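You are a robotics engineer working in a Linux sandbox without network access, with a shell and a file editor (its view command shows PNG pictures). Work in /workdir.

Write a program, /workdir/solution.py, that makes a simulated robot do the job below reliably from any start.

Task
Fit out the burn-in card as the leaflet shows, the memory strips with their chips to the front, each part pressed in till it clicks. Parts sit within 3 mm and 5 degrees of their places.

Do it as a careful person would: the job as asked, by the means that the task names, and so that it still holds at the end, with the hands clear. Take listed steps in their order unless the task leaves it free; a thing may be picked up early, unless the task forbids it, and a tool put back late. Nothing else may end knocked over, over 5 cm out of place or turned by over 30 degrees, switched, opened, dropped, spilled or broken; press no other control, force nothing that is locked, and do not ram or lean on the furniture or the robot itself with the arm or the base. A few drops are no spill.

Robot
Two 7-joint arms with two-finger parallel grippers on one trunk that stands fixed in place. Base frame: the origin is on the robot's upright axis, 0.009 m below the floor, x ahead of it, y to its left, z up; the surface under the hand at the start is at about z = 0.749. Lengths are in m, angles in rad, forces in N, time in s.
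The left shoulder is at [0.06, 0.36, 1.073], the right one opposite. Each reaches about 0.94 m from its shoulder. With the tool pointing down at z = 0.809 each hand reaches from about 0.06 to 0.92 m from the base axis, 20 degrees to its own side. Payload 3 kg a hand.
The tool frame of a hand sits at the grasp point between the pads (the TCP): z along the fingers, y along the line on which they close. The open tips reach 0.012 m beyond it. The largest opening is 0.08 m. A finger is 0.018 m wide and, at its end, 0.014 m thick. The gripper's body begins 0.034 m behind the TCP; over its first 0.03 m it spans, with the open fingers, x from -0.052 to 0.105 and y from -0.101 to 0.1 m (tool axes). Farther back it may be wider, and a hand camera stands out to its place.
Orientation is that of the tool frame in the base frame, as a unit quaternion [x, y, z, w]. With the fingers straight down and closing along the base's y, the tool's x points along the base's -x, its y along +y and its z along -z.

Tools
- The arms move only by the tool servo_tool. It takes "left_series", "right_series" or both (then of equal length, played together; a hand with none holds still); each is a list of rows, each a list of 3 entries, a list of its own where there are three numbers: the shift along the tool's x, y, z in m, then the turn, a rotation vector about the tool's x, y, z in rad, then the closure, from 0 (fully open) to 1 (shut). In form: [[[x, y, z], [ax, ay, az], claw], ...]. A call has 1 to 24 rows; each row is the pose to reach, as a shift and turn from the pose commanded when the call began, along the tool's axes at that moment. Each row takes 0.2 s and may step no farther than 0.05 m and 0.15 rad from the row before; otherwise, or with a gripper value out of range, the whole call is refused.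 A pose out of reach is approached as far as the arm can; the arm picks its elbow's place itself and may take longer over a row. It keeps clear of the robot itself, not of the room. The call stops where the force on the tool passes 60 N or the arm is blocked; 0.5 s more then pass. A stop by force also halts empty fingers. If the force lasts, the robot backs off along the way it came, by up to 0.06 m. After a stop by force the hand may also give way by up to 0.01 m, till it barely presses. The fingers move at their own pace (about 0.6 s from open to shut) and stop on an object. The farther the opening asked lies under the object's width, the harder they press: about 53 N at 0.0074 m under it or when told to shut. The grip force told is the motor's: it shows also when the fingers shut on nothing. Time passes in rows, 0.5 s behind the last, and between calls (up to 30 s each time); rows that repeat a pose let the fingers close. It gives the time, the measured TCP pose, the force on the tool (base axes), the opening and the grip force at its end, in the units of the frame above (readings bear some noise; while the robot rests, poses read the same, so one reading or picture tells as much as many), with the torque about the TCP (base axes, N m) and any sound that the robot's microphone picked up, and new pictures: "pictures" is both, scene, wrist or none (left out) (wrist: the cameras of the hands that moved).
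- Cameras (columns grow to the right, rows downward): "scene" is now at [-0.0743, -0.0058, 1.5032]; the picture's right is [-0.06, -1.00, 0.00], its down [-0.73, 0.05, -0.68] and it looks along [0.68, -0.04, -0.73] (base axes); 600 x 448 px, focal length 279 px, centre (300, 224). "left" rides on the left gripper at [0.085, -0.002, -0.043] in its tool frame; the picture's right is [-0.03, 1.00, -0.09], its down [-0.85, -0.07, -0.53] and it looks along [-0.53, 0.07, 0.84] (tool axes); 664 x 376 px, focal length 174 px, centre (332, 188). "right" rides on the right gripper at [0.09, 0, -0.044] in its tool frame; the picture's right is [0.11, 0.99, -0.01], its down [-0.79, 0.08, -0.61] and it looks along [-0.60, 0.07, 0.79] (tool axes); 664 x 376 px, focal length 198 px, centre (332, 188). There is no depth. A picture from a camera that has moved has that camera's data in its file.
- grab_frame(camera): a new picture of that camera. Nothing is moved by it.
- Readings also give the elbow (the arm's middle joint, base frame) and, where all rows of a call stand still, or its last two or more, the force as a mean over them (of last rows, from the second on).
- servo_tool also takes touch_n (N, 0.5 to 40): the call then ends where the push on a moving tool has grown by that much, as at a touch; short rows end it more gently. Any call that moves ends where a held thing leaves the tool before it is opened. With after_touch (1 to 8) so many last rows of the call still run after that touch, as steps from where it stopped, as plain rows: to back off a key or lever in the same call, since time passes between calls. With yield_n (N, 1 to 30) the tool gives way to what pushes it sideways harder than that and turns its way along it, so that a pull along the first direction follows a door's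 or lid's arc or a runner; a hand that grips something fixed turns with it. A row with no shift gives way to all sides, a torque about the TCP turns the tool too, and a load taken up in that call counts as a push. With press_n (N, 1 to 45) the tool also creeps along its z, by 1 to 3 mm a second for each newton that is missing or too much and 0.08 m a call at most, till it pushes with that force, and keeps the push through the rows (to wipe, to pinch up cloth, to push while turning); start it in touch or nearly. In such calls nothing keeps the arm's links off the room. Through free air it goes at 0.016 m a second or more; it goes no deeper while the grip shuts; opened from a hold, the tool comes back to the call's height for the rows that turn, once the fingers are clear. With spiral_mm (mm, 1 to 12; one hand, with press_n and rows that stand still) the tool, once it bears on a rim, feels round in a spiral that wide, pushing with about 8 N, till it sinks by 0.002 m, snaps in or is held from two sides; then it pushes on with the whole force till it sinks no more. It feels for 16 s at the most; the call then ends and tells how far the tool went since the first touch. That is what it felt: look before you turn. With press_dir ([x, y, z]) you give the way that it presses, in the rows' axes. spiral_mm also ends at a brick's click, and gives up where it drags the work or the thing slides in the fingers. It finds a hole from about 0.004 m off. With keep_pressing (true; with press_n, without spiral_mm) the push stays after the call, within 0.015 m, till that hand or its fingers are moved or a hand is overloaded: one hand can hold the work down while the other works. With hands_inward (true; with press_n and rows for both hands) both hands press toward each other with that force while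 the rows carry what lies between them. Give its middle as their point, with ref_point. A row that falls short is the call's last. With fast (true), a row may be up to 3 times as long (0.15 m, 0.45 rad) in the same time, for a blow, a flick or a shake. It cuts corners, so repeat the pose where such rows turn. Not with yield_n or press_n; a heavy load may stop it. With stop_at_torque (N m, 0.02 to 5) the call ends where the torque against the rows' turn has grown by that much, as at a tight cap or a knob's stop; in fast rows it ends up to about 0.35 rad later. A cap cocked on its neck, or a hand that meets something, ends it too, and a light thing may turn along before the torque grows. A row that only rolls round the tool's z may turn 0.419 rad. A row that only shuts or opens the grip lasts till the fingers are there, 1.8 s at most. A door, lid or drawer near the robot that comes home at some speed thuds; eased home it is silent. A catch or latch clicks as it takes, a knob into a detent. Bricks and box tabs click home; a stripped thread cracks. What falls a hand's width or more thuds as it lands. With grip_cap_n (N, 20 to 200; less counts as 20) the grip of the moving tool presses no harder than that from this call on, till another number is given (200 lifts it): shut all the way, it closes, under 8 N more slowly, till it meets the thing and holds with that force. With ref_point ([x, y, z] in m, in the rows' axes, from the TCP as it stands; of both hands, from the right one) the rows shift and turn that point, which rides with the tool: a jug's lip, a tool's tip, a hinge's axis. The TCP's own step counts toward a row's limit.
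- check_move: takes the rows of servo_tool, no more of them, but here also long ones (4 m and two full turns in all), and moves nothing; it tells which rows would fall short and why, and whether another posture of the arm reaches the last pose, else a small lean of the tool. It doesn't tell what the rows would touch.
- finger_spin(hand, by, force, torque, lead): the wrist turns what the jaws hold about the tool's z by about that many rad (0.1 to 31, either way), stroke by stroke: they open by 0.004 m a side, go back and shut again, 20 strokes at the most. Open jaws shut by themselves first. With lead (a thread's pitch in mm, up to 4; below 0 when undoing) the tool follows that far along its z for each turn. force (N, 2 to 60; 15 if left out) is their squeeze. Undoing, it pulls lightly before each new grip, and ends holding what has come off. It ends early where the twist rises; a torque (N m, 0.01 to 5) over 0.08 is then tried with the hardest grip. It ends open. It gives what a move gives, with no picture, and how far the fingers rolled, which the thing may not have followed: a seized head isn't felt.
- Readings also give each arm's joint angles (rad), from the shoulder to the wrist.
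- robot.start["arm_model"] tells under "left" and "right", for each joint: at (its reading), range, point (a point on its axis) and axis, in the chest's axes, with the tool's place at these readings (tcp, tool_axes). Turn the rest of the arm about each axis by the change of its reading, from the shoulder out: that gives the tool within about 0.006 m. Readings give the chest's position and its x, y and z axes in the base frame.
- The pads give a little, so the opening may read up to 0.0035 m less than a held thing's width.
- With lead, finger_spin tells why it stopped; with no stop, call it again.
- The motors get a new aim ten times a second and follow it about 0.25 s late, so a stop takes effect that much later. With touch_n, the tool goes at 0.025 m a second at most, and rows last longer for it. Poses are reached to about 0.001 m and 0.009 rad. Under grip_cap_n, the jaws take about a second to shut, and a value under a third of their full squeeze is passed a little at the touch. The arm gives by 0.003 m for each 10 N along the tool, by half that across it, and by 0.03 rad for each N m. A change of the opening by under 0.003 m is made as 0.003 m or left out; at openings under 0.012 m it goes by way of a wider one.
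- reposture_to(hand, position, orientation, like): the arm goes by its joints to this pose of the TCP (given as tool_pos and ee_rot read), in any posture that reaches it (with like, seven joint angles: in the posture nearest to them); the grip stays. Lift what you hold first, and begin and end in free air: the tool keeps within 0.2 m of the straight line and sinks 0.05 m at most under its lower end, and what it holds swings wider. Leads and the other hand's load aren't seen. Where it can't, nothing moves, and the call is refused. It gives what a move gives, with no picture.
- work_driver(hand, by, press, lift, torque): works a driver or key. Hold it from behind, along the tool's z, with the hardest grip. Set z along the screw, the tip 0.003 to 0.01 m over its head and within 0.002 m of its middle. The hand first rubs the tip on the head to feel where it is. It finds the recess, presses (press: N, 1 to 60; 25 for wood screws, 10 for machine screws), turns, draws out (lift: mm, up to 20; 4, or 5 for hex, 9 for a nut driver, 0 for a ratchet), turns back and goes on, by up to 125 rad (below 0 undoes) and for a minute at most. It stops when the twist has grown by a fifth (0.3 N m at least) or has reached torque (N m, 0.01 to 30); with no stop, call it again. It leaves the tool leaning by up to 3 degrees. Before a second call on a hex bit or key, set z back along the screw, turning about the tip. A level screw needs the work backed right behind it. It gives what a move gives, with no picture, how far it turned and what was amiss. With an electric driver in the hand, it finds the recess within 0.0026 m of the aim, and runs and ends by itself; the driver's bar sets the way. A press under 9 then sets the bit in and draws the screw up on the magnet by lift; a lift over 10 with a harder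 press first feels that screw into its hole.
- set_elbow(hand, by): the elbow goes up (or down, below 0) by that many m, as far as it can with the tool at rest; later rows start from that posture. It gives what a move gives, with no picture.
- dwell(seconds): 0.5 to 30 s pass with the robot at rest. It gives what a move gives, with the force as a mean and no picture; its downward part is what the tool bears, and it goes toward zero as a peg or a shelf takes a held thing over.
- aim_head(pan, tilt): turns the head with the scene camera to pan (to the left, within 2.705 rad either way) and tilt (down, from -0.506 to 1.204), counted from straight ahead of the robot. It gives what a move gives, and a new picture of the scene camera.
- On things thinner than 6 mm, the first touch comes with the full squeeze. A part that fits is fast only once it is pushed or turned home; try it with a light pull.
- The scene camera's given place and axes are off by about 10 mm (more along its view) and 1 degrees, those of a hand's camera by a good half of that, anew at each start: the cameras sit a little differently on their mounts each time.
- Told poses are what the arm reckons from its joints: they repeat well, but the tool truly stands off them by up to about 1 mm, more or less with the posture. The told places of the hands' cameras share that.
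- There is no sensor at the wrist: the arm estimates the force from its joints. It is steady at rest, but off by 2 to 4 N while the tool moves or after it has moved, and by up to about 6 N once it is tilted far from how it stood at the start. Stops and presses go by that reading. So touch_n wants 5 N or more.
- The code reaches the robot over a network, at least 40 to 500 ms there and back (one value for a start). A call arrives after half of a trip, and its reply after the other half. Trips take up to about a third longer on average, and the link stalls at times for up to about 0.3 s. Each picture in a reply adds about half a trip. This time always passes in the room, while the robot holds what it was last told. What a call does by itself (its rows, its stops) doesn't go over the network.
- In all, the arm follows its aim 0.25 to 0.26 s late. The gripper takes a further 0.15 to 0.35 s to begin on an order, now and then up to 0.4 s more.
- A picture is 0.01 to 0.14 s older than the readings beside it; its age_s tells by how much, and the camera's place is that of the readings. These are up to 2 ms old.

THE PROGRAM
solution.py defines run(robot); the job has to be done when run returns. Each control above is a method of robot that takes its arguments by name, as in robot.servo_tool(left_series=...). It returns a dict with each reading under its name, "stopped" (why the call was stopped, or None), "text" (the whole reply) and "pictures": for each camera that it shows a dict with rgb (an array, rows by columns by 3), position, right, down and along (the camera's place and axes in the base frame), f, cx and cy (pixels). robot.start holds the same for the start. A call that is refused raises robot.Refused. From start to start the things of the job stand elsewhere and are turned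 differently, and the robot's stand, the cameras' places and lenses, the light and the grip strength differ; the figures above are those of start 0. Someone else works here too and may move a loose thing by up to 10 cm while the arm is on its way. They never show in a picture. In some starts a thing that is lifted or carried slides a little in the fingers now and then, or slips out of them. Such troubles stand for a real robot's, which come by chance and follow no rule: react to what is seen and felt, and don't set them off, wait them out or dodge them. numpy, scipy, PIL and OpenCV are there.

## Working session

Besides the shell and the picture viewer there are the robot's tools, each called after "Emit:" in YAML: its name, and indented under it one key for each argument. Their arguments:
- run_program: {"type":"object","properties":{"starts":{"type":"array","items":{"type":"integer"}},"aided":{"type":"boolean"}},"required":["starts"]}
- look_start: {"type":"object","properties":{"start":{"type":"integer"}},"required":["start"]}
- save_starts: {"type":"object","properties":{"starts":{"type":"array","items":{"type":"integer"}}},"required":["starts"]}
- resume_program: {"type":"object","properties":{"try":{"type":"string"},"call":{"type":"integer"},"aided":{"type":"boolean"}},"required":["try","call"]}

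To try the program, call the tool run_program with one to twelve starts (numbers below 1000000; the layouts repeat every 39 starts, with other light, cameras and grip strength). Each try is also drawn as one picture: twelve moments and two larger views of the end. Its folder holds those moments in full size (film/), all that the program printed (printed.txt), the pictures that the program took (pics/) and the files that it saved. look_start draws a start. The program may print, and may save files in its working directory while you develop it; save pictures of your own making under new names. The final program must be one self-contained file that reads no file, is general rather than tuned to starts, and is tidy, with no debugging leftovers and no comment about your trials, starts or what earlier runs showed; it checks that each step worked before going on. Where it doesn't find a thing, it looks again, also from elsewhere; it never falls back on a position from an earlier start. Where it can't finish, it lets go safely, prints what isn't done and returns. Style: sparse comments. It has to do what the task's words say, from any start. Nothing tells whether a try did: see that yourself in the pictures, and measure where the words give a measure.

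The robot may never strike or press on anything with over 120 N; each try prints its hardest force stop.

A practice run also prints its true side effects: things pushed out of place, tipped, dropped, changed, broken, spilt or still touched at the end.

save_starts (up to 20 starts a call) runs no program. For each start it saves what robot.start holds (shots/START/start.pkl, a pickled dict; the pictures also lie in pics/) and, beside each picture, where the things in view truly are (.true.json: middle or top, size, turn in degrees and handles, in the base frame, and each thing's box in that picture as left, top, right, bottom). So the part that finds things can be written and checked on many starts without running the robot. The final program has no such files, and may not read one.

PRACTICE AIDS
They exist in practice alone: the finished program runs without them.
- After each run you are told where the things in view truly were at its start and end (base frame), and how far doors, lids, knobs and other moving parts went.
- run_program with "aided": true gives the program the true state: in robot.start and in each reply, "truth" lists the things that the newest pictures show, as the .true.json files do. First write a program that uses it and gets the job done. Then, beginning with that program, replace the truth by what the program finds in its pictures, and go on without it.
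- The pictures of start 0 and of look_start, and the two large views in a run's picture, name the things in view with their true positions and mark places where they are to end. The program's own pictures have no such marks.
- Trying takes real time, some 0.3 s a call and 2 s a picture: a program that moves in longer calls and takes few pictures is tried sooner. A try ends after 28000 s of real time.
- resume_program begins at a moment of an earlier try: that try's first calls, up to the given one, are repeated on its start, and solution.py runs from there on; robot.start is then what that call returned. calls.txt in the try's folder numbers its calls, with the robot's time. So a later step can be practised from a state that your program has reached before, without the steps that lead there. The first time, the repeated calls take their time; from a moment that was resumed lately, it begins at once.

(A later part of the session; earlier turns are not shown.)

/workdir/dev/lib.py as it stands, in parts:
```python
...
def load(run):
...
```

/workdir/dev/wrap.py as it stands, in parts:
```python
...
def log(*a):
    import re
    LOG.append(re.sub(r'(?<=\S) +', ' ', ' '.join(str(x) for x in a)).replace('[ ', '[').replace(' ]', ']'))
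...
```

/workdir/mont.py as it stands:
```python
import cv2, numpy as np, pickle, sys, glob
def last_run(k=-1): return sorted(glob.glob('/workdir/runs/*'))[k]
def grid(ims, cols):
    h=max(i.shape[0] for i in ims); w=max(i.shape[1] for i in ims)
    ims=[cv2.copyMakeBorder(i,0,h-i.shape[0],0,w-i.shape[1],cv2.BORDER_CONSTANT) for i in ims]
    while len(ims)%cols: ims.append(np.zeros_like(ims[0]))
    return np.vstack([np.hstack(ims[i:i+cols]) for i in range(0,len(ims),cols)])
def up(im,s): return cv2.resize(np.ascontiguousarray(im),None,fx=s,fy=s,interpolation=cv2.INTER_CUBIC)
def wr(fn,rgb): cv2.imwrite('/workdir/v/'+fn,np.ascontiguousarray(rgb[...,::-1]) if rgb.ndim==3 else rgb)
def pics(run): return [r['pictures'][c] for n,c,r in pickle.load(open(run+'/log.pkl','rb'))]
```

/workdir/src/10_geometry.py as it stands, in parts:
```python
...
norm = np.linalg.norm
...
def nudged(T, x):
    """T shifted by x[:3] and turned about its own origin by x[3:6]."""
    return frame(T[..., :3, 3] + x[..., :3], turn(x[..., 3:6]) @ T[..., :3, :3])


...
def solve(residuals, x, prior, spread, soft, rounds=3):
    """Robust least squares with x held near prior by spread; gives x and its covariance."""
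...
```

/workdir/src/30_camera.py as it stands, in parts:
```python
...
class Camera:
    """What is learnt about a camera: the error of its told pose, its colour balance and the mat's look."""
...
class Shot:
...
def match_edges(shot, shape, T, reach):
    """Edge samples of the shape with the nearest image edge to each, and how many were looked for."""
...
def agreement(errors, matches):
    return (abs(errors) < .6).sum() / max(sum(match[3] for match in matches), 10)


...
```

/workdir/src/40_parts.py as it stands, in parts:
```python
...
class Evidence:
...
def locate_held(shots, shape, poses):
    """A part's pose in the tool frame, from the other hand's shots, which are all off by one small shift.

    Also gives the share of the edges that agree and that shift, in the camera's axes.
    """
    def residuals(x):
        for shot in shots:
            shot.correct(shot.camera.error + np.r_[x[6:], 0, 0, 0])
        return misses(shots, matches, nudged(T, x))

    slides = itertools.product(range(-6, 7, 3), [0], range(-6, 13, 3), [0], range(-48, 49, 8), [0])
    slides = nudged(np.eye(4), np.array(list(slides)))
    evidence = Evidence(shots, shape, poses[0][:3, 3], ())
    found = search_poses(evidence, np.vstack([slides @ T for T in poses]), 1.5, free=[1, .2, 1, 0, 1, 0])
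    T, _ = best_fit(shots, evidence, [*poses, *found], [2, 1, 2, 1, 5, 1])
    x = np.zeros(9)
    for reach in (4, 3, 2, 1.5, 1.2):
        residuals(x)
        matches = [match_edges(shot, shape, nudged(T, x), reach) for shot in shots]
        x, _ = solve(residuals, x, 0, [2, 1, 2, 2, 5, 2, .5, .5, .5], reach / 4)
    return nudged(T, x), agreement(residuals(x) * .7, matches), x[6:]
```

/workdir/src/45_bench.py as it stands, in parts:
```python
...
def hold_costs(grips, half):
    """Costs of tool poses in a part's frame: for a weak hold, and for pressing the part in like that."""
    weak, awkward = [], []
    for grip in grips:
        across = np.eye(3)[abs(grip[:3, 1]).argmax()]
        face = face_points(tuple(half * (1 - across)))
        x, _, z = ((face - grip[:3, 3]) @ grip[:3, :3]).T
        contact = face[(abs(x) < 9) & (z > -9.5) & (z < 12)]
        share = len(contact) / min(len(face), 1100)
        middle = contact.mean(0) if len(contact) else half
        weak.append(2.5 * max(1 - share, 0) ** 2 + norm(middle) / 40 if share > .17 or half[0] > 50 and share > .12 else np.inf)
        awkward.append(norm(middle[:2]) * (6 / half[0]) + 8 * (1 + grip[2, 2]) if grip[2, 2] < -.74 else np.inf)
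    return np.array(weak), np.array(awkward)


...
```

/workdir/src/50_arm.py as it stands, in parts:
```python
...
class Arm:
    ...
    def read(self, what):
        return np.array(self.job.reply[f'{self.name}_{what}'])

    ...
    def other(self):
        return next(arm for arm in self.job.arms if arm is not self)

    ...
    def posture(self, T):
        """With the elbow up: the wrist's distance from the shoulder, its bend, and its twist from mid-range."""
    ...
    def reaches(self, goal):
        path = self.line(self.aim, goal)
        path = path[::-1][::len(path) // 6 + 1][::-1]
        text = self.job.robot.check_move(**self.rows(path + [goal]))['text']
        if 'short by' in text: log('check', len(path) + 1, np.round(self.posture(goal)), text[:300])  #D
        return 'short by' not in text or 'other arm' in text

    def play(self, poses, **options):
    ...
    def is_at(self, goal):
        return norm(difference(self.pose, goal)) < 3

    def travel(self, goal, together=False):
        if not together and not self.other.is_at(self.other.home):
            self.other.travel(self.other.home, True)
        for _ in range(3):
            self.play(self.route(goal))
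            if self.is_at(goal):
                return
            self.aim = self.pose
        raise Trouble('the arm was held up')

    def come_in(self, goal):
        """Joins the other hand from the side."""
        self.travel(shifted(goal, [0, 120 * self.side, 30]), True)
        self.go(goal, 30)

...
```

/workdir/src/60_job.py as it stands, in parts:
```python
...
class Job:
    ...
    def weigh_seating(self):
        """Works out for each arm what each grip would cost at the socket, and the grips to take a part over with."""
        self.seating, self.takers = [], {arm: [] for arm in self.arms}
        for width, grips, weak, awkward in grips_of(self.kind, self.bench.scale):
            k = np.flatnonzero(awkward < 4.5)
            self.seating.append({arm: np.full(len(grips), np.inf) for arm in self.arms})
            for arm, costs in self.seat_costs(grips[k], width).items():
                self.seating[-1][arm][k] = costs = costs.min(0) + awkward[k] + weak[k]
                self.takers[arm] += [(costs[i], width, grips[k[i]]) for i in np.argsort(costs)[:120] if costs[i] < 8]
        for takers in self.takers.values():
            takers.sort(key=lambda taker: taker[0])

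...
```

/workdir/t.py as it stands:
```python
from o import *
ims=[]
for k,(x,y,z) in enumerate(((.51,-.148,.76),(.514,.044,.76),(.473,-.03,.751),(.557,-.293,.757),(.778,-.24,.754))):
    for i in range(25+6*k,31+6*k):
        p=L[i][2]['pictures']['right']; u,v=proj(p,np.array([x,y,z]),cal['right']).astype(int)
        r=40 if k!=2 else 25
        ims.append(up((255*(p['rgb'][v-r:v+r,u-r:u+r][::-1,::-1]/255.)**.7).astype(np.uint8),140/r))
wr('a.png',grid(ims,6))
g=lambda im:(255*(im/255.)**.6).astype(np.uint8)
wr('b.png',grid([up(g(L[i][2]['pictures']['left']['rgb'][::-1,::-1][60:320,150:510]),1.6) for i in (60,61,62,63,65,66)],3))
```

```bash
        strain = np.maximum(giver.strain(poses @ giver.grip), taker.strain(poses @ grip))
        crowding = self.bench.crowding(poses @ giver.grip, 40) + self.bench.crowding(poses @ grip, 40)
        order = np.argsort(strain + crowding + norm(leans, axis=1) / 100)
        for T in poses[order[(strain + crowding)[order] < 1][:8]]:
            if giver.reaches(T @ giver.grip) and taker.reaches(T @ grip):
                break
        else:
            raise Trouble("the hands can't meet")
        log('  handover', round(costs[0], 1), 'w', round(width), grip[:3, 3], grip[:3, 2])  #D
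        giver.travel(T @ giver.grip)
        T = shifted(giver.pose @ inv(giver.grip), -mismatch)
        taker.jaws = width + SLACK
        taker.come_in(T @ grip @ frame(-45 * Z))
        taker.go(T @ grip @ frame(-20 * Z), 8)
        if taker.feel(taker.aim[:3, 2] * 20, 2) > 1.5:
            taker.go(T @ grip @ frame(-45 * Z), 8)
            raise Trouble('the hands are in the way of each other')
        taker.close_on(self.shape, T, width)
        giver.let_go()
        giver.go(giver.aim @ frame(-25 * Z))
        giver.back_off()
        return taker

    def put_down(self, arm):
        """Lays the part on a free spot that both hands reach."""
        bench, shape = self.bench, arm.load
        spots = np.array([(x, y, bench.table) for x in range(380, 520, 20) for y in range(-160, 161, 20)])
        room = cv2.distanceTransform((bench.near.heights < bench.table).astype(np.uint8), cv2.DIST_L2, 3) * AREA[2]
        spot = spots[np.argmax(np.minimum(room[bench.near.cells(spots)], 85) - norm(spots - self.station, axis=1) / 10)]
        turns = np.array([tool(azimuth, tilt) for azimuth in range(0, 360, 30) for tilt in range(-30, 51, 2)])
        parts = frame(spot, turns @ arm.grip[:3, :3].T)
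        parts = shifted(parts, np.outer(bench.table - apply(parts, shape.corners)[..., 2].min(1), Z))
        poses = parts @ arm.grip
        tips = apply(poses, hand_points(round(arm.gap))[0])[..., 2].min(1)
        costs = self.pose_costs(shifted(poses, np.outer(np.maximum(bench.table - tips, 0), Z)), arm.gap + SLACK)[arm]
        costs += [norm(difference(levelled(shape, T), T)) / 3 for T in parts]
        arm.travel(shifted(poses[costs.argmin()], 25 * Z))
        arm.feel(-30 * Z, 1.5)
        arm.let_go()
        if self.leads is not None:
            self.leads[self.kind].insert(0, tuple(spot + 5 * Z))

    def insert(self, arm, way):
        """Feels the part into its socket and presses it home; tells whether it clicked."""
        bench, plunge = self.bench, PLUNGE[self.kind] * self.bench.scale

        def home():
            return bench.seats(self.kind, self.mouth)[way] @ arm.grip

        shots = []
        for height in (50, 12):
            goal = shifted(home(), (plunge + height) * Z)
            arm.go(goal, 12) if shots else arm.travel(goal)
            shots.append(arm.shoot())
            if not self.track_card(shots):
                self.find_card_again()
                return False
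        self.clicked, rest = False, arm.read('ft_force')
        for offset in ((0, 0), (1.2, 0), (-1.2, 0), (0, 1.2), (0, -1.2)):
            arm.go(shifted(home(), bench.card[:3, :3] @ [*offset, plunge + 3]), 4)
            arm.feel(-(plunge + 3) * Z, 1)
            log('  touch', offset, difference(arm.pose, home()).round(1), arm.read('ft_force') - rest, off(self, arm.pose @ inv(arm.grip)))  #D
            if self.clicked or (arm.pose - home())[2, 3] < plunge - 1.3:
                self.press(arm, rest)
                log('  pressed', self.clicked, difference(arm.pose, home()).round(1))  #D
                break
        if not self.clicked:
            arm.go(shifted(home(), (plunge + 20) * Z), 3)
        return self.clicked

    def press(self, arm, rest):
        """Pushes straight down, harder step by step till it clicks, and eases off again."""
        for force in (12, 20, 28, 36, 43, 48, 50):
            missing = force * Z - (arm.read('ft_force') - rest)
            outward = unit((arm.aim[:3, 3] - arm.shoulder) * [1, 1, 0])
            goal = shifted(arm.aim, -missing * [.12, .12, .5] - .1 * missing[2] * outward)
            stopped = arm.play(arm.line(arm.aim, goal, 1.5) + [goal] * 2)
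            log('   push', (arm.pose - arm.aim)[:3, 3].round(1), (arm.read('ft_force') - rest).round())  #D
            if stopped or self.clicked:
                break
        arm.play(arm.line(arm.aim, frame(arm.pose[:3, 3], arm.aim[:3, :3]), 4))

    def fit(self):
        """One go at fetching a part and fitting it."""
        bench = self.bench
        if self.leads is None or not self.survey_shots:
            self.survey()
        self.weigh_seating()
        arm = self.pick()
        for _ in range(6):
            mismatch = self.inspect(arm)
            _, awkward = hold_costs([arm.grip], np.array(BODY[self.kind]) * bench.scale / 2)
            costs = self.seat_costs(shifted(arm.grip, .7 * Z)[None], arm.gap + 1)[arm][:, 0] + awkward
            log('  seat cost', costs)  #D
            ways = [way for way in np.argsort(costs) if costs[way] < 9 and arm.reaches(bench.seats(self.kind, self.mouth)[way] @ arm.grip)]
            if not ways:
                arm = self.hand_over(arm, mismatch)
            elif self.insert(arm, ways[0]):
                bench.fitted.append((self.kind, inv(bench.card) @ bench.seats(self.kind, self.mouth)[0]))
                bench.chart()
                arm.let_go()
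                log('  fitted', off(self, bench.seats(self.kind, self.mouth)[0]))  #D
                return
        raise Trouble("it doesn't go into its socket")

    def free_hands(self):
        for arm in self.arms:
            if arm.load and arm.gap > arm.held_gap / 2:
                self.put_down(arm)
            elif arm.load:
                arm.load, self.leads = None, None


CALIBRATION_VIEWS = [(-130, 25, 195), (-130, -15, 215), (-45, -25, 215), (-45, 5, 330), (-45, 20, 150),
                     (40, -22, 215), (40, 22, 150), (130, 35, 300), (130, 35, 160), (130, 5, 195)]
SURVEY = np.array([(60, -190), (240, -190), (420, -160), (400, 110), (230, -30), (230, 130), (60, 130),
                   (-110, 130), (-290, 90), (-280, -110), (-110, -190)])
HANDOVER, DETOUR = 3, 10


def run(robot):
    job = Job(robot)
    sockets = [(kind, mouth) for kind, mouths in STEPS for mouth in mouths]
    job.set_up()
    for job.kind, job.mouth in sockets:
        if job.kind in SKIP: continue  #D
        job.failed, done = [], len(job.bench.fitted)
        for _ in range(3):
            log(job.kind, job.mouth[:2], 't', job.reply['time_s'])  #D
            try:
                job.fit()
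            except Trouble as trouble:
                log('TROUBLE', trouble)  #D
                job.free_hands()
            if len(job.bench.fitted) > done:
                break
    for arm in job.arms:
        arm.travel(arm.home, True)
E
cat > /workdir/dev/wrap.py <<'E'


import pickle, time, traceback, copy
np.set_printoptions(suppress=True, precision=2, linewidth=200)
SKIP = ()
KEPT, LOG, JOB = [], [], []
NAMES = {'flash': 'flash carrier', 'sink': 'heat sink', 'relay': 'orange relay', 'fuse': 'blade fuse', 'link': 'bias link', 'strip': 'memory strip'}
def log(*a):
    import re
    LOG.append(re.sub(r'(?<=\S) +', ' ', ' '.join(str(x) for x in a)).replace('[ ', '[').replace(' ]', ']'))
def keep(tag, shots, *a):
    KEPT.append((tag, [dict({k: copy.deepcopy(v) for k, v in s.__dict__.items() if k not in ('rgb', 'open', 'bare')}, n=NUM[id(s.rgb)], open=cv2.imencode('.png', s.open)[1]) for s in shots], copy.deepcopy(a), len(LOG)))
NUM = {}
def off(job, T):
    if 'truth' not in job.robot.start: return ''
    c = apply(T, (job.shape.corners.min(0) + job.shape.corners.max(0)) / 2)
    ts = [t for t in job.robot.truth if t['name'] == NAMES[job.kind]]
    if not ts: return 'off ?'
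    t = min(ts, key=lambda t: norm(np.array(t['centre']) * 1000 - c)); m = 180 if job.kind == 'strip' else 90
    return f"off {(np.array(t['centre']) * 1000 - c).round(1)} yaw {(t['yaw'] - heading(T[:3, 0]) + m) % (2 * m) - m:.0f} tilt {t['tilt']}/{np.degrees(np.arccos(np.clip(T[2, 2], -1, 1))):.0f}"
class Spy:
    def __init__(s, r): s.r, s.truth, s.n, s.calls = r, [], 0, 0
    def __getattr__(s, k):
        f = getattr(s.r, k)
        if k in ('start', 'Refused'): return f
        def g(**kw):
            r = f(**kw); s.calls += 1
            if r.get('truth'): s.truth = r['truth']
            if k == 'grab_frame': NUM[id(r['pictures'][kw['camera']]['rgb'])] = s.n; s.n += 1
            return r
        return g
_run, _Job = run, Job
def Job(robot):
    JOB.append(_Job(robot)); return JOB[-1]
def run(robot):
    t0, spy = time.process_time(), Spy(robot)
    try: _run(spy)
    except Exception: log('CRASH', traceback.format_exc()[-900:])
    open('log.txt', 'w').write('\n'.join(LOG) + '\n')
    pickle.dump((JOB[0].bench.scale, KEPT), open('kept.pkl', 'wb'))
    print('fitted', len(JOB[0].bench.fitted), 'calls', spy.calls, 'pics', spy.n, 'cpu', round(time.process_time() - t0), [l[:60] if l[0] == 'T' else l for l in LOG if l.startswith(('TROUBLE', 'CRASH'))][:8])
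E
cd /workdir; cat > build.sh <<'E'
cd /workdir; cat src/*.py dev/wrap.py > solution.py; [ -n "$1" ] && sed -i "s/^SKIP = ()/SKIP = '$1'/" solution.py; python3 -c "import solution"
E
sh build.sh; cd dev; cat > t.py <<'E'
from lib import *
for k in BODY:
    t=time.time(); G=grips_of(k,1.); print(k,[(w,len(g),(a<4.5).sum()) for w,g,_,a in G],round(time.time()-t,1))
print([len(p) for p in hand_points(20)])
for k in ('fuse','link','relay','strip','flash'):
  G=grips_of(k,1.)
  takers=sorted([(a[i]+wk[i],w,g[i]) for w,g,wk,a in G for i in np.argsort(a+wk)[:120] if a[i]+wk[i]<8],key=lambda t:t[0])
  w,g,wk,a=G[1 if k=='strip' else 0]; m=(g[:,1,2]>.8)&((g@[0,0,12,1])[:,1]<BODY[k][1]/2)
  t=time.time(); c,ch=best_takers(g[m],w,takers); i=np.argmin(c+wk[m]); print(k,m.sum(),(c<99).sum(),round(time.time()-t,1),c[i],wk[m][i],g[m][i][:3,3],g[m][i][:3,2],takers[ch[i]][1],takers[ch[i]][2][:3,3],takers[ch[i]][2][:3,2])
E
python3 t.py
```

```text
strip [(np.float64(2.4), 2020, np.int64(924)), (np.float64(31.2), 1098, np.int64(0))] 1.0
relay [(np.float64(22.8), 4252, np.int64(1056)), (np.float64(16.2), 4896, np.int64(972))] 0.8
fuse [(np.float64(18.2), 2752, np.int64(666)), (np.float64(4.4), 3440, np.int64(658))] 0.6
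flash [(np.float64(31.0), 1236, np.int64(532)), (np.float64(26.9), 4312, np.int64(810))] 0.7
sink [(np.float64(28.0), 5032, np.int64(988)), (np.float64(28.0), 5032, np.int64(988))] 1.2
link [(np.float64(28.9), 3198, np.int64(802)), (np.float64(9.0), 4724, np.int64(898))] 0.8
[721, 629]
fuse 246 11 0.2 0.5737310799319726 1.5240653954632832 [  0. -10. -12.] [ 0.  1. -0.] 18.2 [ 0.   4.  11.2] [ 0.  0. -1.]
link 422 108 0.4 0.5419897959183675 0.07255445502955718 [ 0.   -7.52 -2.74] [0.   0.94 0.34] 9.0 [0.  0.  5.5] [ 0.  0. -1.]
relay 766 255 0.4 0.39931809748692965 0.11213930179634135 [ 0.   -4.72 -4.89] [0.   0.98 0.17] 16.2 [ 0.   0.  11.2] [ 0.  0. -1.]
strip 30 5 0.1 0.3318658822278552 3.0985657545619567 [-47.62 -10.9    0.  ] [0.17 0.98 0.  ] 2.4 [0.96 0.   5.42] [-0.17  0.   -0.98]
flash 304 79 0.3 1.0559810223446577 0.6758054108569773 [ 0.   -9.76  5.91] [0.   0.87 0.5 ] 26.9 [0.  0.  5.5] [ 0.  0. -1.]
```

```bash
cd /workdir && python3 - <<'E'
p='src/45_bench.py'; s=open(p).read()
s=s.replace("contact = face[(abs(x) < 9) & (z > -9.5) & (z < 12)]","contact = face[(abs(x) < 8.4) & (z > -9.5) & (z < 11.6)]")
s=s.replace("weak.append(2.5 * max(1 - share, 0) ** 2 + norm(middle) / 40 if share > .17 or half[0] > 50 and share > .12 else np.inf)","weak.append(.6 * (1 / share - 1) + norm(middle) / 40 if share > .15 else np.inf)")
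s=s.replace("share = len(contact) / min(len(face), 1100)","share = min(len(contact) / np.prod(np.minimum(4 * half * (1 - across) + 1, 34)), 1)")
open(p,'w').write(s)
p='src/60_job.py'; s=open(p).read()
s=s.replace("np.argsort(costs)[:120] if","np.argsort(costs)[:250] if")
open(p,'w').write(s)
E
sh build.sh; cd dev; sed -i 's/:120/:250/' t.py; python3 t.py | tail -5
```

```text
fuse 218 20 0.2 1.1613394132653059 1.8537665151762166 [  0. -10. -10.] [ 0.  1. -0.] 18.2 [ 0.  4. 13.] [ 0.  0. -1.]
link 426 144 0.5 0.6283469387755102 0.13769212324265379 [ 0.   -7.52 -2.74] [0.   0.94 0.34] 9.0 [0.  0.  5.5] [ 0.  0. -1.]
relay 754 318 0.6 0.5798707482993202 0.1346314752614638 [ 0.   -5.17 -1.88] [0.   0.94 0.34] 16.2 [0.  0.  5.5] [ 0.  0. -1.]
strip 110 16 0.2 0.33838699220633084 1.6495462631767355 [-47.62 -10.9    0.  ] [0.17 0.98 0.  ] 2.4 [0.96 0.   5.42] [-0.17  0.   -0.98]
flash 312 137 0.4 1.0126998728784442 0.6523747416590953 [  0.   -12.13   4.1 ] [0.   0.94 0.34] 26.9 [ 0.  0. 10.] [ 0.  0. -1.]
```

Emit:
run_program:
  starts: [0]
  aided: true

```text
start 0: the program crashed; ended at 269 s after 177 calls; force stops 0; side effects: bi strip0 is still touched; picture: runs/014_start0/film.png
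truly, at the start (base frame, m): memory strip middle [0.664, 0.273, 0.771], turned -159.0 degrees; memory strip middle [0.672, 0.25, 0.771], turned -159.0 degrees; memory strip middle [0.681, 0.228, 0.771], turned -159.0 degrees; memory strip middle [0.689, 0.206, 0.771], turned -159.0 degrees; flash carrier middle [0.51, -0.148, 0.76], turned 131.0 degrees; flash carrier middle [0.805, -0.007, 0.76], turned 112.0 degrees; heat sink middle [0.514, 0.044, 0.76], turned 142.0 degrees; orange relay middle [0.557, -0.293, 0.757], turned -146.0 degrees; blade fuse middle [0.63, -0.255, 0.751], turned -171.0 degrees; blade fuse middle [0.473, -0.03, 0.751], turned 144.0 degrees; bias link middle [0.778, -0.24, 0.754], turned 98.0 degrees; bias link middle [0.612, -0.144, 0.76], turned 146.0 degrees; cube sensor middle [0.583, 0.339, 0.767], turned -82.0 degrees; round sensor middle [0.575, 0.392, 0.77], turned -82.0 degrees; clamp thumb nut middle [0.642, 0.345, 0.764], turned -82.0 degrees; memory strip holder middle [0.677, 0.238, 0.757], turned -69.0 degrees
truly, at the end (base frame, m): memory strip middle [0.48, -0.006, 0.87], turned -150.0 degrees; memory strip middle [0.672, 0.251, 0.771], turned -159.0 degrees; memory strip middle [0.681, 0.229, 0.771], turned -159.0 degrees; memory strip middle [0.689, 0.206, 0.771], turned -159.0 degrees; flash carrier middle [0.51, -0.148, 0.76], turned 131.0 degrees; flash carrier middle [0.805, -0.007, 0.76], turned 112.0 degrees; heat sink middle [0.514, 0.044, 0.76], turned 142.0 degrees; orange relay middle [0.557, -0.293, 0.757], turned -146.0 degrees; blade fuse middle [0.63, -0.255, 0.751], turned -171.0 degrees; blade fuse middle [0.473, -0.03, 0.751], turned 144.0 degrees; bias link middle [0.778, -0.24, 0.754], turned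 98.0 degrees; bias link middle [0.612, -0.144, 0.76], turned 146.0 degrees; scorched contact block middle [0.629, -0.322, 0.762], turned -91.0 degrees; burn-in card middle [0.673, 0.032, 0.766], turned -91.0 degrees; spare part pad middle [0.634, -0.322, 0.752], turned -91.0 degrees; plug holder middle [0.701, -0.143, 0.757], turned -92.0 degrees
Traceback (most recent call last):
  File "solution.py", line 1598, in run
    pickle.dump((JOB[0].bench.scale, KEPT), open('kept.pkl', 'wb'))
    ~~~~~~~~~~~^^^^^^^^^^^^^^^^^^^^^^^^^^^^^^^^^^^^^^^^^^^^^^^^^^^^
_pickle.PicklingError: Can't pickle <class '<run_path>.Camera'>: import of module '<run_path>' failed
```

```bash
cd /workdir && cat runs/014_start0/log.txt; sed -i "s/if k not in ('rgb', 'open', 'bare')}, /if k not in ('rgb', 'open', 'bare', 'camera')}, camera=dict(s.camera.__dict__), /" dev/wrap.py
cat >> dev/lib.py <<'E'
def kept(run, tags=None):
    if isinstance(run, int): run = [r for r in sorted(glob.glob(f'/workdir/runs/*_start{run}')) if os.path.exists(r + '/kept.pkl')][-1]
    scale, K = pickle.load(open(run + '/kept.pkl', 'rb'))
    files = sorted((f for f in glob.glob(run + '/pics/*.png') if not os.path.basename(f).startswith('000_')), key=lambda f: int(os.path.basename(f).split('_')[0]))
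    out = []
    for tag, shots, a, line in K:
        if tags and tag not in tags: continue
        S = []
        for e in shots:
            s = Shot.__new__(Shot); s.__dict__.update(e); s.camera = Camera(); s.camera.__dict__.update(e['camera'])
            s.rgb = cv2.imread(files[e['n']])[..., ::-1].copy(); s.open = cv2.imdecode(e['open'], 0); S.append(s)
        out.append((S, *a))
    return scale, out
E
```

```text
card like 0.69
cal right 10 [673.34 32.84 763.67] 0.9977 0.71 [-7.64 -1.89 13.27 -0.34 0.22 -0.4]
check 6 [631. 62. 108.] left hand would fall short: row 5, 6 (row 5: the arm would meet the other arm; short by 0.028 m and 0.052 rad; no clear posture reaches the last pose from here; it does with the tool turned by [-0.244, -0.035, 0.07] rad about the base axes)
cal left 10 [673.16 33.37 763.21] 0.9976 0.7 [-5.27 -0.07 -7.22 -0.1 -0.44 -0.02]
strip (-22, 70) t 120.7
check 6 [513. 61. -0.] right hand would fall short: row 5, 6 (row 5: the arm would meet the other arm; short by 0.052 m and 0.209 rad; no clear posture reaches the last pose from here; it does with the tool turned by [0.087, -0.209, 0.14] rad about the base axes)
check 6 [614. 39. -53.] left hand would fall short: row 5, 6 (row 5: the arm would meet the other arm; short by 0.048 m and 0.244 rad; no clear posture reaches the last pose from here; it does with the tool turned by [-0.192, -0.122, -0.14] rad about the base axes)
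holder [701.1 -143.1 750.] 0.62 22
  pick left 0.3 w 2 tilt 0 grip [0. 0. 5.5] off [0.2 -0. 0.4] yaw 0 tilt 3/0
  confirm [0.39 -0.37 0.02 -0.03] 0.69
  down False 0.0 [-0.6 2. 4.5]
  closed 2.4 2.2 53.4 [0.5 1.1 4.1]
CRASH Traceback (most recent call last):
  File "solution.py", line 1595, in run
    try: _run(spy)
         ~~~~^^^^^
  File "solution.py", line 1551, in run
    job.fit()
    ~~~~~~~^^
  File "solution.py", line 1511, in fit
    mismatch = self.inspect(arm)
  File "solution.py", line 1403, in inspect
    T, share, shift = locate_held(shots, self.shape, inv(arm.grip) @ BOTH_WAYS[:2 if self.kind == 'strip' else 1])
                      ~~~~~~~~~~~^^^^^^^^^^^^^^^^^^^^^^^^^^^^^^^^^^^^^^^^^^^^^^^^^^^^^^^^^^^^^^^^^^^^^^^^^^^^^^^^^
  File "solution.py", line 753, in locate_held
    residuals(x)
    ~~~~~~~~~^^^
  File "solution.py", line 744, in residuals
    return misses(shots, matches, nudged(T, x))
                         ^^^^^^^
NameError: cannot access free variable 'matches' where it is not associated with a value in enclosing scope
```

```bash
cd /workdir && python3 - <<'E'
p='src/40_parts.py'; s=open(p).read()
s=s.replace("""    for reach in (4, 3, 2, 1.5, 1.2):
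        residuals(x)
        matches = [match_edges(shot, shape, nudged(T, x), reach) for shot in shots]
        x, _ = solve(residuals, x, 0, [2, 1, 2, 2, 5, 2, .5, .5, .5], reach / 4)
    return nudged(T, x), agreement(residuals(x) * .7, matches), x[6:]""","""    for reach in (4, 3, 2, 1.5, 1.2):
        matches = [match_edges(shot, shape, nudged(T, x), reach) for shot in shots]
        x, _ = solve(residuals, x, 0, [2, 1, 2, 2, 5, 2, .5, .5, .5], reach / 4)
        errors = residuals(x)
    return nudged(T, x), agreement(errors * .7, matches), x[6:]""")
open(p,'w').write(s)
p='src/50_arm.py'; s=open(p).read()
s=s.replace("""        if 'short by' in text: log('check', len(path) + 1, np.round(self.posture(goal)), text[:300])  #D
        return 'short by' not in text or 'other arm' in text
""","""        if 'other arm' in text and (self.other.load or self.other.park()):
            return bool(self.other.load) or self.reaches(goal)
        if 'short by' in text: log('check', len(path) + 1, np.round(self.posture(goal)), text[:130])  #D
        return 'short by' not in text
""")
s=s.replace("""        if not together and not self.other.is_at(self.other.home):
            self.other.travel(self.other.home, True)
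""","""        if not together:
            self.other.park()
""")
s=s.replace("""    def come_in(""","""    def park(self):
        \"\"\"Gets out of the way; tells whether that took a move.\"\"\"
        away = not self.is_at(self.home)
        if away:
            self.travel(self.home, True)
        return away

    def come_in(""")
open(p,'w').write(s)
E
sh build.sh
```

```text
(no output)
```

Emit:
run_program:
  starts: [0]
  aided: true

```text
start 0: the program ran to its end; ended at 2225 s after 1231 calls; force stops 0; side effects: none; picture: runs/015_start0/film.png
truly, at the start (base frame, m): memory strip middle [0.664, 0.273, 0.771], turned -159.0 degrees; memory strip middle [0.672, 0.25, 0.771], turned -159.0 degrees; memory strip middle [0.681, 0.228, 0.771], turned -159.0 degrees; memory strip middle [0.689, 0.206, 0.771], turned -159.0 degrees; flash carrier middle [0.51, -0.148, 0.76], turned 131.0 degrees; flash carrier middle [0.805, -0.007, 0.76], turned 112.0 degrees; heat sink middle [0.514, 0.044, 0.76], turned 142.0 degrees; orange relay middle [0.557, -0.293, 0.757], turned -146.0 degrees; blade fuse middle [0.63, -0.255, 0.751], turned -171.0 degrees; blade fuse middle [0.473, -0.03, 0.751], turned 144.0 degrees; bias link middle [0.778, -0.24, 0.754], turned 98.0 degrees; bias link middle [0.612, -0.144, 0.76], turned 146.0 degrees; cube sensor middle [0.583, 0.339, 0.767], turned -82.0 degrees; round sensor middle [0.575, 0.392, 0.77], turned -82.0 degrees; clamp thumb nut middle [0.642, 0.345, 0.764], turned -82.0 degrees; memory strip holder middle [0.677, 0.238, 0.757], turned -69.0 degrees
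truly, at the end (base frame, m): memory strip middle [0.743, 0.054, 0.78], turned -91.0 degrees; memory strip middle [0.669, 0.055, 0.781], turned -91.0 degrees; memory strip middle [0.693, 0.054, 0.78], turned -91.0 degrees; memory strip middle [0.718, 0.054, 0.78], turned -91.0 degrees; flash carrier middle [0.624, 0.109, 0.776], turned 88.0 degrees; flash carrier middle [0.623, 0.06, 0.776], turned -91.0 degrees; heat sink middle [0.622, 0.01, 0.776], turned 89.0 degrees; orange relay middle [0.732, -0.05, 0.779], turned -90.0 degrees; blade fuse middle [0.63, -0.255, 0.751], turned -171.0 degrees; blade fuse middle [0.436, -0.038, 0.751], turned -119.0 degrees; bias link middle [0.637, -0.043, 0.777], turned -91.0 degrees; bias link middle [0.609, -0.042, 0.777], turned -91.0 degrees; socket thumb nut middle [0.598, -0.46, 0.809], turned -82.0 degrees; socket thumb nut middle [0.608, -0.531, 0.809], turned -82.0 degrees; pressure plate middle [0.603, -0.496, 0.798], turned -82.0 degrees; guide frame middle [0.603, -0.496, 0.784], turned -82.0 degrees
fitted 10 calls 1231 pics 311 cpu 117 ["TROUBLE it can't be fitted as it is held", "TROUBLE it can't be fitted as it is held", "TROUBLE it can't be fitted as it is held", "TROUBLE it can't be fitted as it is held", "TROUBLE it can't be fitted as it is held", "TROUBLE it can't be fitted as it is held", 'TROUBLE it was moved', "TROUBLE it wasn't found where a hand can take it"]
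```

```bash
cd /workdir && cut -c1-200 runs/015_start0/log.txt | head -150
```

```text
card like 0.69
cal right 10 [673.38 32.96 763.59] 0.9956 0.71 [-7.49 -2.01 13.72 -0.37 0.17 -0.33]
cal left 10 [673.19 33.39 763.22] 0.9958 0.7 [-5.56 0.06 -6.95 -0.05 -0.39 -0.19]
strip (-22, 70) t 119.2
holder [700.99 -143.07 749.8] 0.61 22
  pick left 0.3 w 2 tilt 0 grip [0. 0. 5.5] off [0.9 0.1 0.4] yaw 0 tilt 3/0
  confirm [0.4 -0.27 0.02 0.12] 0.65
  down False 0.0 [0.6 0.4 5.5]
  closed 2.4 2.2 53.2 [1.7 -0.9 5.1]
  held left [0.5 0.8 -0.8 5.2 -0.3 -0.4] 0.68 [-0.2 -0.5 0.8] off [0.2 -0.6 -0.2] yaw 0 tilt 56/52
  seat cost [0.06]
  track [-0.53 -0.44 0.05 0.22] 0.61
  track [0.04 0.01 0.2 0.01] 0.64
  touch (0, 0) [-0.9 0.2 2.2 -0.1 -0. -0.2] [-4.3 0.7 5.1] off [-0.5 -0.8 -0.7] yaw -0 tilt 7/0
  heard snap
   push [0.4 -0.3 2.7] [-1. 1. 5.]
  pressed True [-0.8 0.1 -0.8 -0.2 -0.1 -0.1]
  fitted off [0.7 -0.7 -1.5] yaw -0 tilt 0/0
strip (-22, 45) t 288.4
  pick left 0.3 w 2 tilt 0 grip [-0. 0. 8.] off [-0.3 0.2 2.1] yaw -1 tilt 3/0
  confirm [0.22 0.14 0.01 -0.64] 0.59
  down False 0.0 [1.2 -0.3 2.8]
  closed 2.4 2.2 53.3 [1.5 -0.1 3.]
  held left [-0.3 0.8 -2. -0.8 0. -0.1] 0.62 [0.1 -0.7 0.8] off [-0.4 0.5 -0.8] yaw -0 tilt 56/56
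  seat cost [0.02]
  track [0.58 -0.11 -0.38 -0.16] 0.65
  track [0.07 -0.07 0.09 -0.02] 0.64
  touch (0, 0) [0.1 0.1 0.5 -0.1 -0.1 0.1] [1.3 -3.3 2.9] off [-0.3 0.3 0.3] yaw -0 tilt 1/0
  heard snap
   push [0.7 0.2 3.7] [3. -5. 6.]
  pressed True [0.1 0.2 -0.9 0.1 -0.1 0.1]
  fitted off [-0.2 0.4 -1.2] yaw -0 tilt 1/0
strip (-22, 20) t 374.6
  pick left 4.6 w 2 tilt 0 grip [0. -0. 19.] off [0.9 -0. 0.4] yaw 0 tilt 4/0
  confirm [0.1 -0.64 0.03 -0.14] 0.61
  down False 0.0 [0.9 0.7 1.1]
  closed 2.4 1.4 53.1 [0.4 0.8 1.3]
  held left [0.2 0.8 -0.7 0.1 -0.3 -0.1] 0.72 [0.2 -0.6 1.] off [0.6 -0.2 -0.3] yaw 0 tilt 57/55
  seat cost [0.05]
  track [0.13 -0.02 -0.24 0.02] 0.58
  track [0.03 0.01 0.18 0.] 0.59
  heard snap
  touch (0, 0) [-0.4 0.2 1.6 -0.2 0.2 -0.] [-2.5 -1.4 -1.1] off [0.1 -0.1 -0.7] yaw -0 tilt 2/0
   push [0.8 -0.1 6.3] [-0. -2. 8.]
  pressed True [-0.6 0.4 -0. -0.3 0.1 -0.]
  fitted off [-0.4 0. -1.1] yaw -0 tilt 1/0
strip (-22, -5) t 465.2
  pick left 5.7 w 2 tilt 0 grip [0. 0. 19.] off [0.5 0.6 0.5] yaw 0 tilt 1/0
  confirm [0.27 0.01 0.03 -0.11] 0.66
  down False 0.0 [1. -0.2 -0.5]
  closed 2.4 1.4 52.9 [0.4 0.8 -0.3]
  held left [0.5 1.3 -0.9 -3.8 -0.2 -0.2] 0.63 [0.2 -0.4 0.6] off [-0.4 -0.2 -1.] yaw 0 tilt 58/58
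  seat cost [0.04]
  track [0.08 0.19 -0.24 0.05] 0.6
  track [0.01 0.03 0.16 -0.03] 0.58
  touch (0, 0) [0.3 0.2 1.8 0.1 0.1 -0.] [-0.1 0.1 2.7] off [0.1 0.3 -0.8] yaw -0 tilt 0/0
  heard snap
   push [1. -0.3 4.2] [1. -2. 7.]
  pressed True [0.2 0.3 -0.3 -0.1 0.1 -0.]
  fitted off [0.4 0.5 -0.1] yaw -0 tilt 0/0
relay (83, 60) t 552.0
leads [([555.0, -290.0], 0.81), ([631.0, -321.0], 0.25), ([808.0, -4.0], 0.35), ([630.0, -250.0], 0.17), ([511.0, -148.0], 0.38)]
  locate [554.8 -290.7 756.92] 0.75 off [0.5 0.2 0.1] yaw 0 tilt 90/90
  pick right 5.3 w 23 tilt 0 grip [-0. 5.5 -10.] off [0.5 0.2 0.1] yaw 0 tilt 90/90
  confirm [-0.34 0.36 -0.09 -0.13] 0.86
  down True -3.0 [0.2 -1.1 5.]
  closed 22.7 21.8 53.0 [0.3 -0.5 4.7]
  held right [4.9 -0.7 -2. 0.1 -3.1 -0.1] 0.9 [0. -0. 0.] off [-3.6 3.6 2.2] yaw 0 tilt 54/52
  seat cost [inf inf]
  handover 3.2 w 23 [0. 0.64 19.41] [0. 0.17 -0.98]
  closed 22.7 21.6 52.8 [-1.8 -1.3 -0.7]
  held left [-1.5 -0.1 -5.9 -0.8 3.2 0.3] 0.9 [0.1 -0.2 0.3] off [0.3 -0.3 -0.1] yaw -1 tilt 60/60
  seat cost [1.68 inf]
  track [-0.48 0.32 -0.11 -0.03] 0.51
  track [-0.27 0.07 0.02 0.02] 0.5
  touch (0, 0) [0.6 0.4 4.2 -0.2 -0.1 -0.] [-2.7 0.7 4.7] off [-0.3 0.2 -0.1] yaw 1 tilt 0/0
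   push [0.9 -0.1 5.4] [1. -2. 6.]
   push [2. -0.7 12.4] [-0. -0. 17.]
   push [2.9 -1.1 17.6] [-1. -1. 25.]
  heard snap
   push [3.9 -2. 22.] [0. 0. 32.]
  pressed True [0.1 -0.1 0.3 -0.5 -0.3 -0.1]
  fitted off [0.3 0.5 0.] yaw 1 tilt 0/0
fuse (83, 22) t 709.4
leads [([475.0, -28.0], 0.8), ([629.0, -252.0], 0.77), ([600.0, -141.0], 0.39), ([771.0, -243.0], 0.51), ([633.0, -318.0], 0.36)]
  locate [474.18 -28.25 751.15] 0.84 off [0.7 0.9 0.1] yaw -0 tilt 87/86
  pick right 6.6 w 18 tilt 6 grip [-0. 11.58 -8.11] off [0.7 0.9 0.1] yaw -0 tilt 87/86
  confirm [0.3 0.35 0.08 0.04] 0.87
  down True -0.2 [-0.1 0.5 0.6]
  closed 18.1 16.5 53.5 [0.5 1.4 0.8]
  held right [6.6 -0.4 -1.6 0.4 -1.7 -0.1] 0.86 [-0. -0. -0.] off [-4.9 3.7 2.7] yaw 1 tilt 48/47
  seat cost [inf inf]
TROUBLE it can't be fitted as it is held
fuse (83, 22) t 811.7
  locate [445.15 -36.85 751.63] 0.77 off [-0.4 0.5 -0.4] yaw -0 tilt 87/86
  pick left 6.8 w 18 tilt 6 grip [0. -11.58 -8.11] off [-0.4 0.5 -0.4] yaw -0 tilt 87/86
  confirm [0.63 0.89 0.09 -0.04] 0.94
  down True -0.0 [1. 0.9 1.]
  closed 18.1 16.5 53.2 [1.3 0.9 0.7]
  held left [5. -0.2 -0.1 -0.2 -1.8 0.1] 0.71 [0. 0. -0.] off [-2.8 -1.8 2.6] yaw -0 tilt 48/47
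  seat cost [inf inf]
TROUBLE it can't be fitted as it is held
fuse (83, 22) t 904.6
  locate [437.49 -43.06 751.45] 0.78 off [-0.1 -0.7 -0.2] yaw 0 tilt 87/86
  pick left 7.5 w 18 tilt 6 grip [0. -11.58 -8.11] off [-0.1 -0.7 -0.2] yaw 0 tilt 87/86
  confirm [-0.04 -0.45 0.04 0.14] 0.92
  down True 0.3 [0.9 -0.1 1.3]
  closed 18.1 16.5 52.9 [1.3 -0.1 0.8]
  held left [10.5 0.6 -2.4 0.5 -4.3 0.] 0.77 [0. -0. 0.] off [-8.1 -5.3 4.8] yaw 0 tilt 48/45
  seat cost [inf inf]
TROUBLE it can't be fitted as it is held
fuse (83, -5) t 1012.0
  locate [447.86 -44.9 751.76] 0.85 off [-0.1 0.3 -0.6] yaw 0 tilt 87/86
  pick left 7.3 w 18 tilt 6 grip [-0. -11.58 -8.11] off [-0.1 0.3 -0.6] yaw 0 tilt 87/86
  confirm [0.07 0.87 0.02 -0.03] 0.7
  down True -0.2 [1.7 0.6 1.]
  closed 18.1 16.5 52.9 [1.7 0.2 0.6]
  held left [-9.3 1.5 1.1 -1.2 1.7 0.2] 0.5 [-0. -0. 0.] off [5.7 6.3 -6.3] yaw -1 tilt 118/117
  seat cost [inf inf]
TROUBLE it can't be fitted as it is held
fuse (83, -5) t 1120.6
  locate [449.53 -37.51 751.75] 0.85 off [0.7 0.5 -0.6] yaw -0 tilt 87/86
  pick left 7.4 w 18 tilt 6 grip [0. -11.58 -8.11] off [0.7 0.5 -0.6] yaw -0 tilt 87/86
  confirm [1.1 0.65 0.08 0.04] 0.89
  down True -3.0 [1.9 1. 6.5]
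  closed 18.1 16.5 53.7 [0.7 3.3 6.9]
  held left [4.3 -0.2 -1. 0.3 -1.8 -0.1] 0.8 [-0. 0. -0.] off [-3. -2.1 2.3] yaw 0 tilt 49/47
  seat cost [inf inf]
TROUBLE it can't be fitted as it is held
fuse (83, -5) t 1217.2
  locate [441.33 -42.23 751.66] 0.84 off [0.3 0.4 -0.5] yaw 0 tilt 87/86
  pick left 7.3 w 18 tilt 6 grip [0. -11.58 -8.11] off [0.3 0.4 -0.5] yaw 0 tilt 87/86
  confirm [1.16 0.06 0.07 -0.01] 0.92
  down True -0.0 [1.7 -1. 0.9]
  closed 18.1 16.5 53.1 [1.5 -1.4 -0.1]
  held left [7.7 -0.2 -1.8 0.7 -2.9 0.2] 0.78 [0. 0. -0.] off [-4.9 -4.3 2.7] yaw 1 tilt 47/46
  seat cost [inf inf]
TROUBLE it can't be fitted as it is held
flash (-76, -52) t 1317.5
leads [([806.0, -7.0], 0.79), ([559.0, -293.0], 0.24), ([626.0, -325.0], 0.34), ([510.0, -148.0], 0.89), ([907.0, 172.0], 0.31)]
  locate [510.03 -148.29 764.19] 0.85 off [-0. 0.3 -0.4] yaw 0 tilt 0/0
  pick right 0.2 w 27 tilt 0 grip [0. -0. 5.5] off [-0. 0.3 -0.4] yaw 0 tilt 0/0
  confirm [-0.36 0.29 -0.01 0.13] 0.88
  down False 0.0 [-1.1 -1.1 1.]
  closed 26.8 26.3 52.7 [-0.1 -1.3 1.7]
  held right [0.3 -0.4 -0.4 -0.1 -0.7 -1.1] 0.89 [-0.5 -0.2 -0.3] off [0. 0.9 -0.1] yaw -1 tilt 55/55
  seat cost [inf 0.49]
  track [0.24 -0.16 -0.1 0.14] 0.36
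  track [0.36 -0.02 -0.25 0.13] 0.33
  track [0.54 -0.51 -0.69 -0.43] 0.58
```

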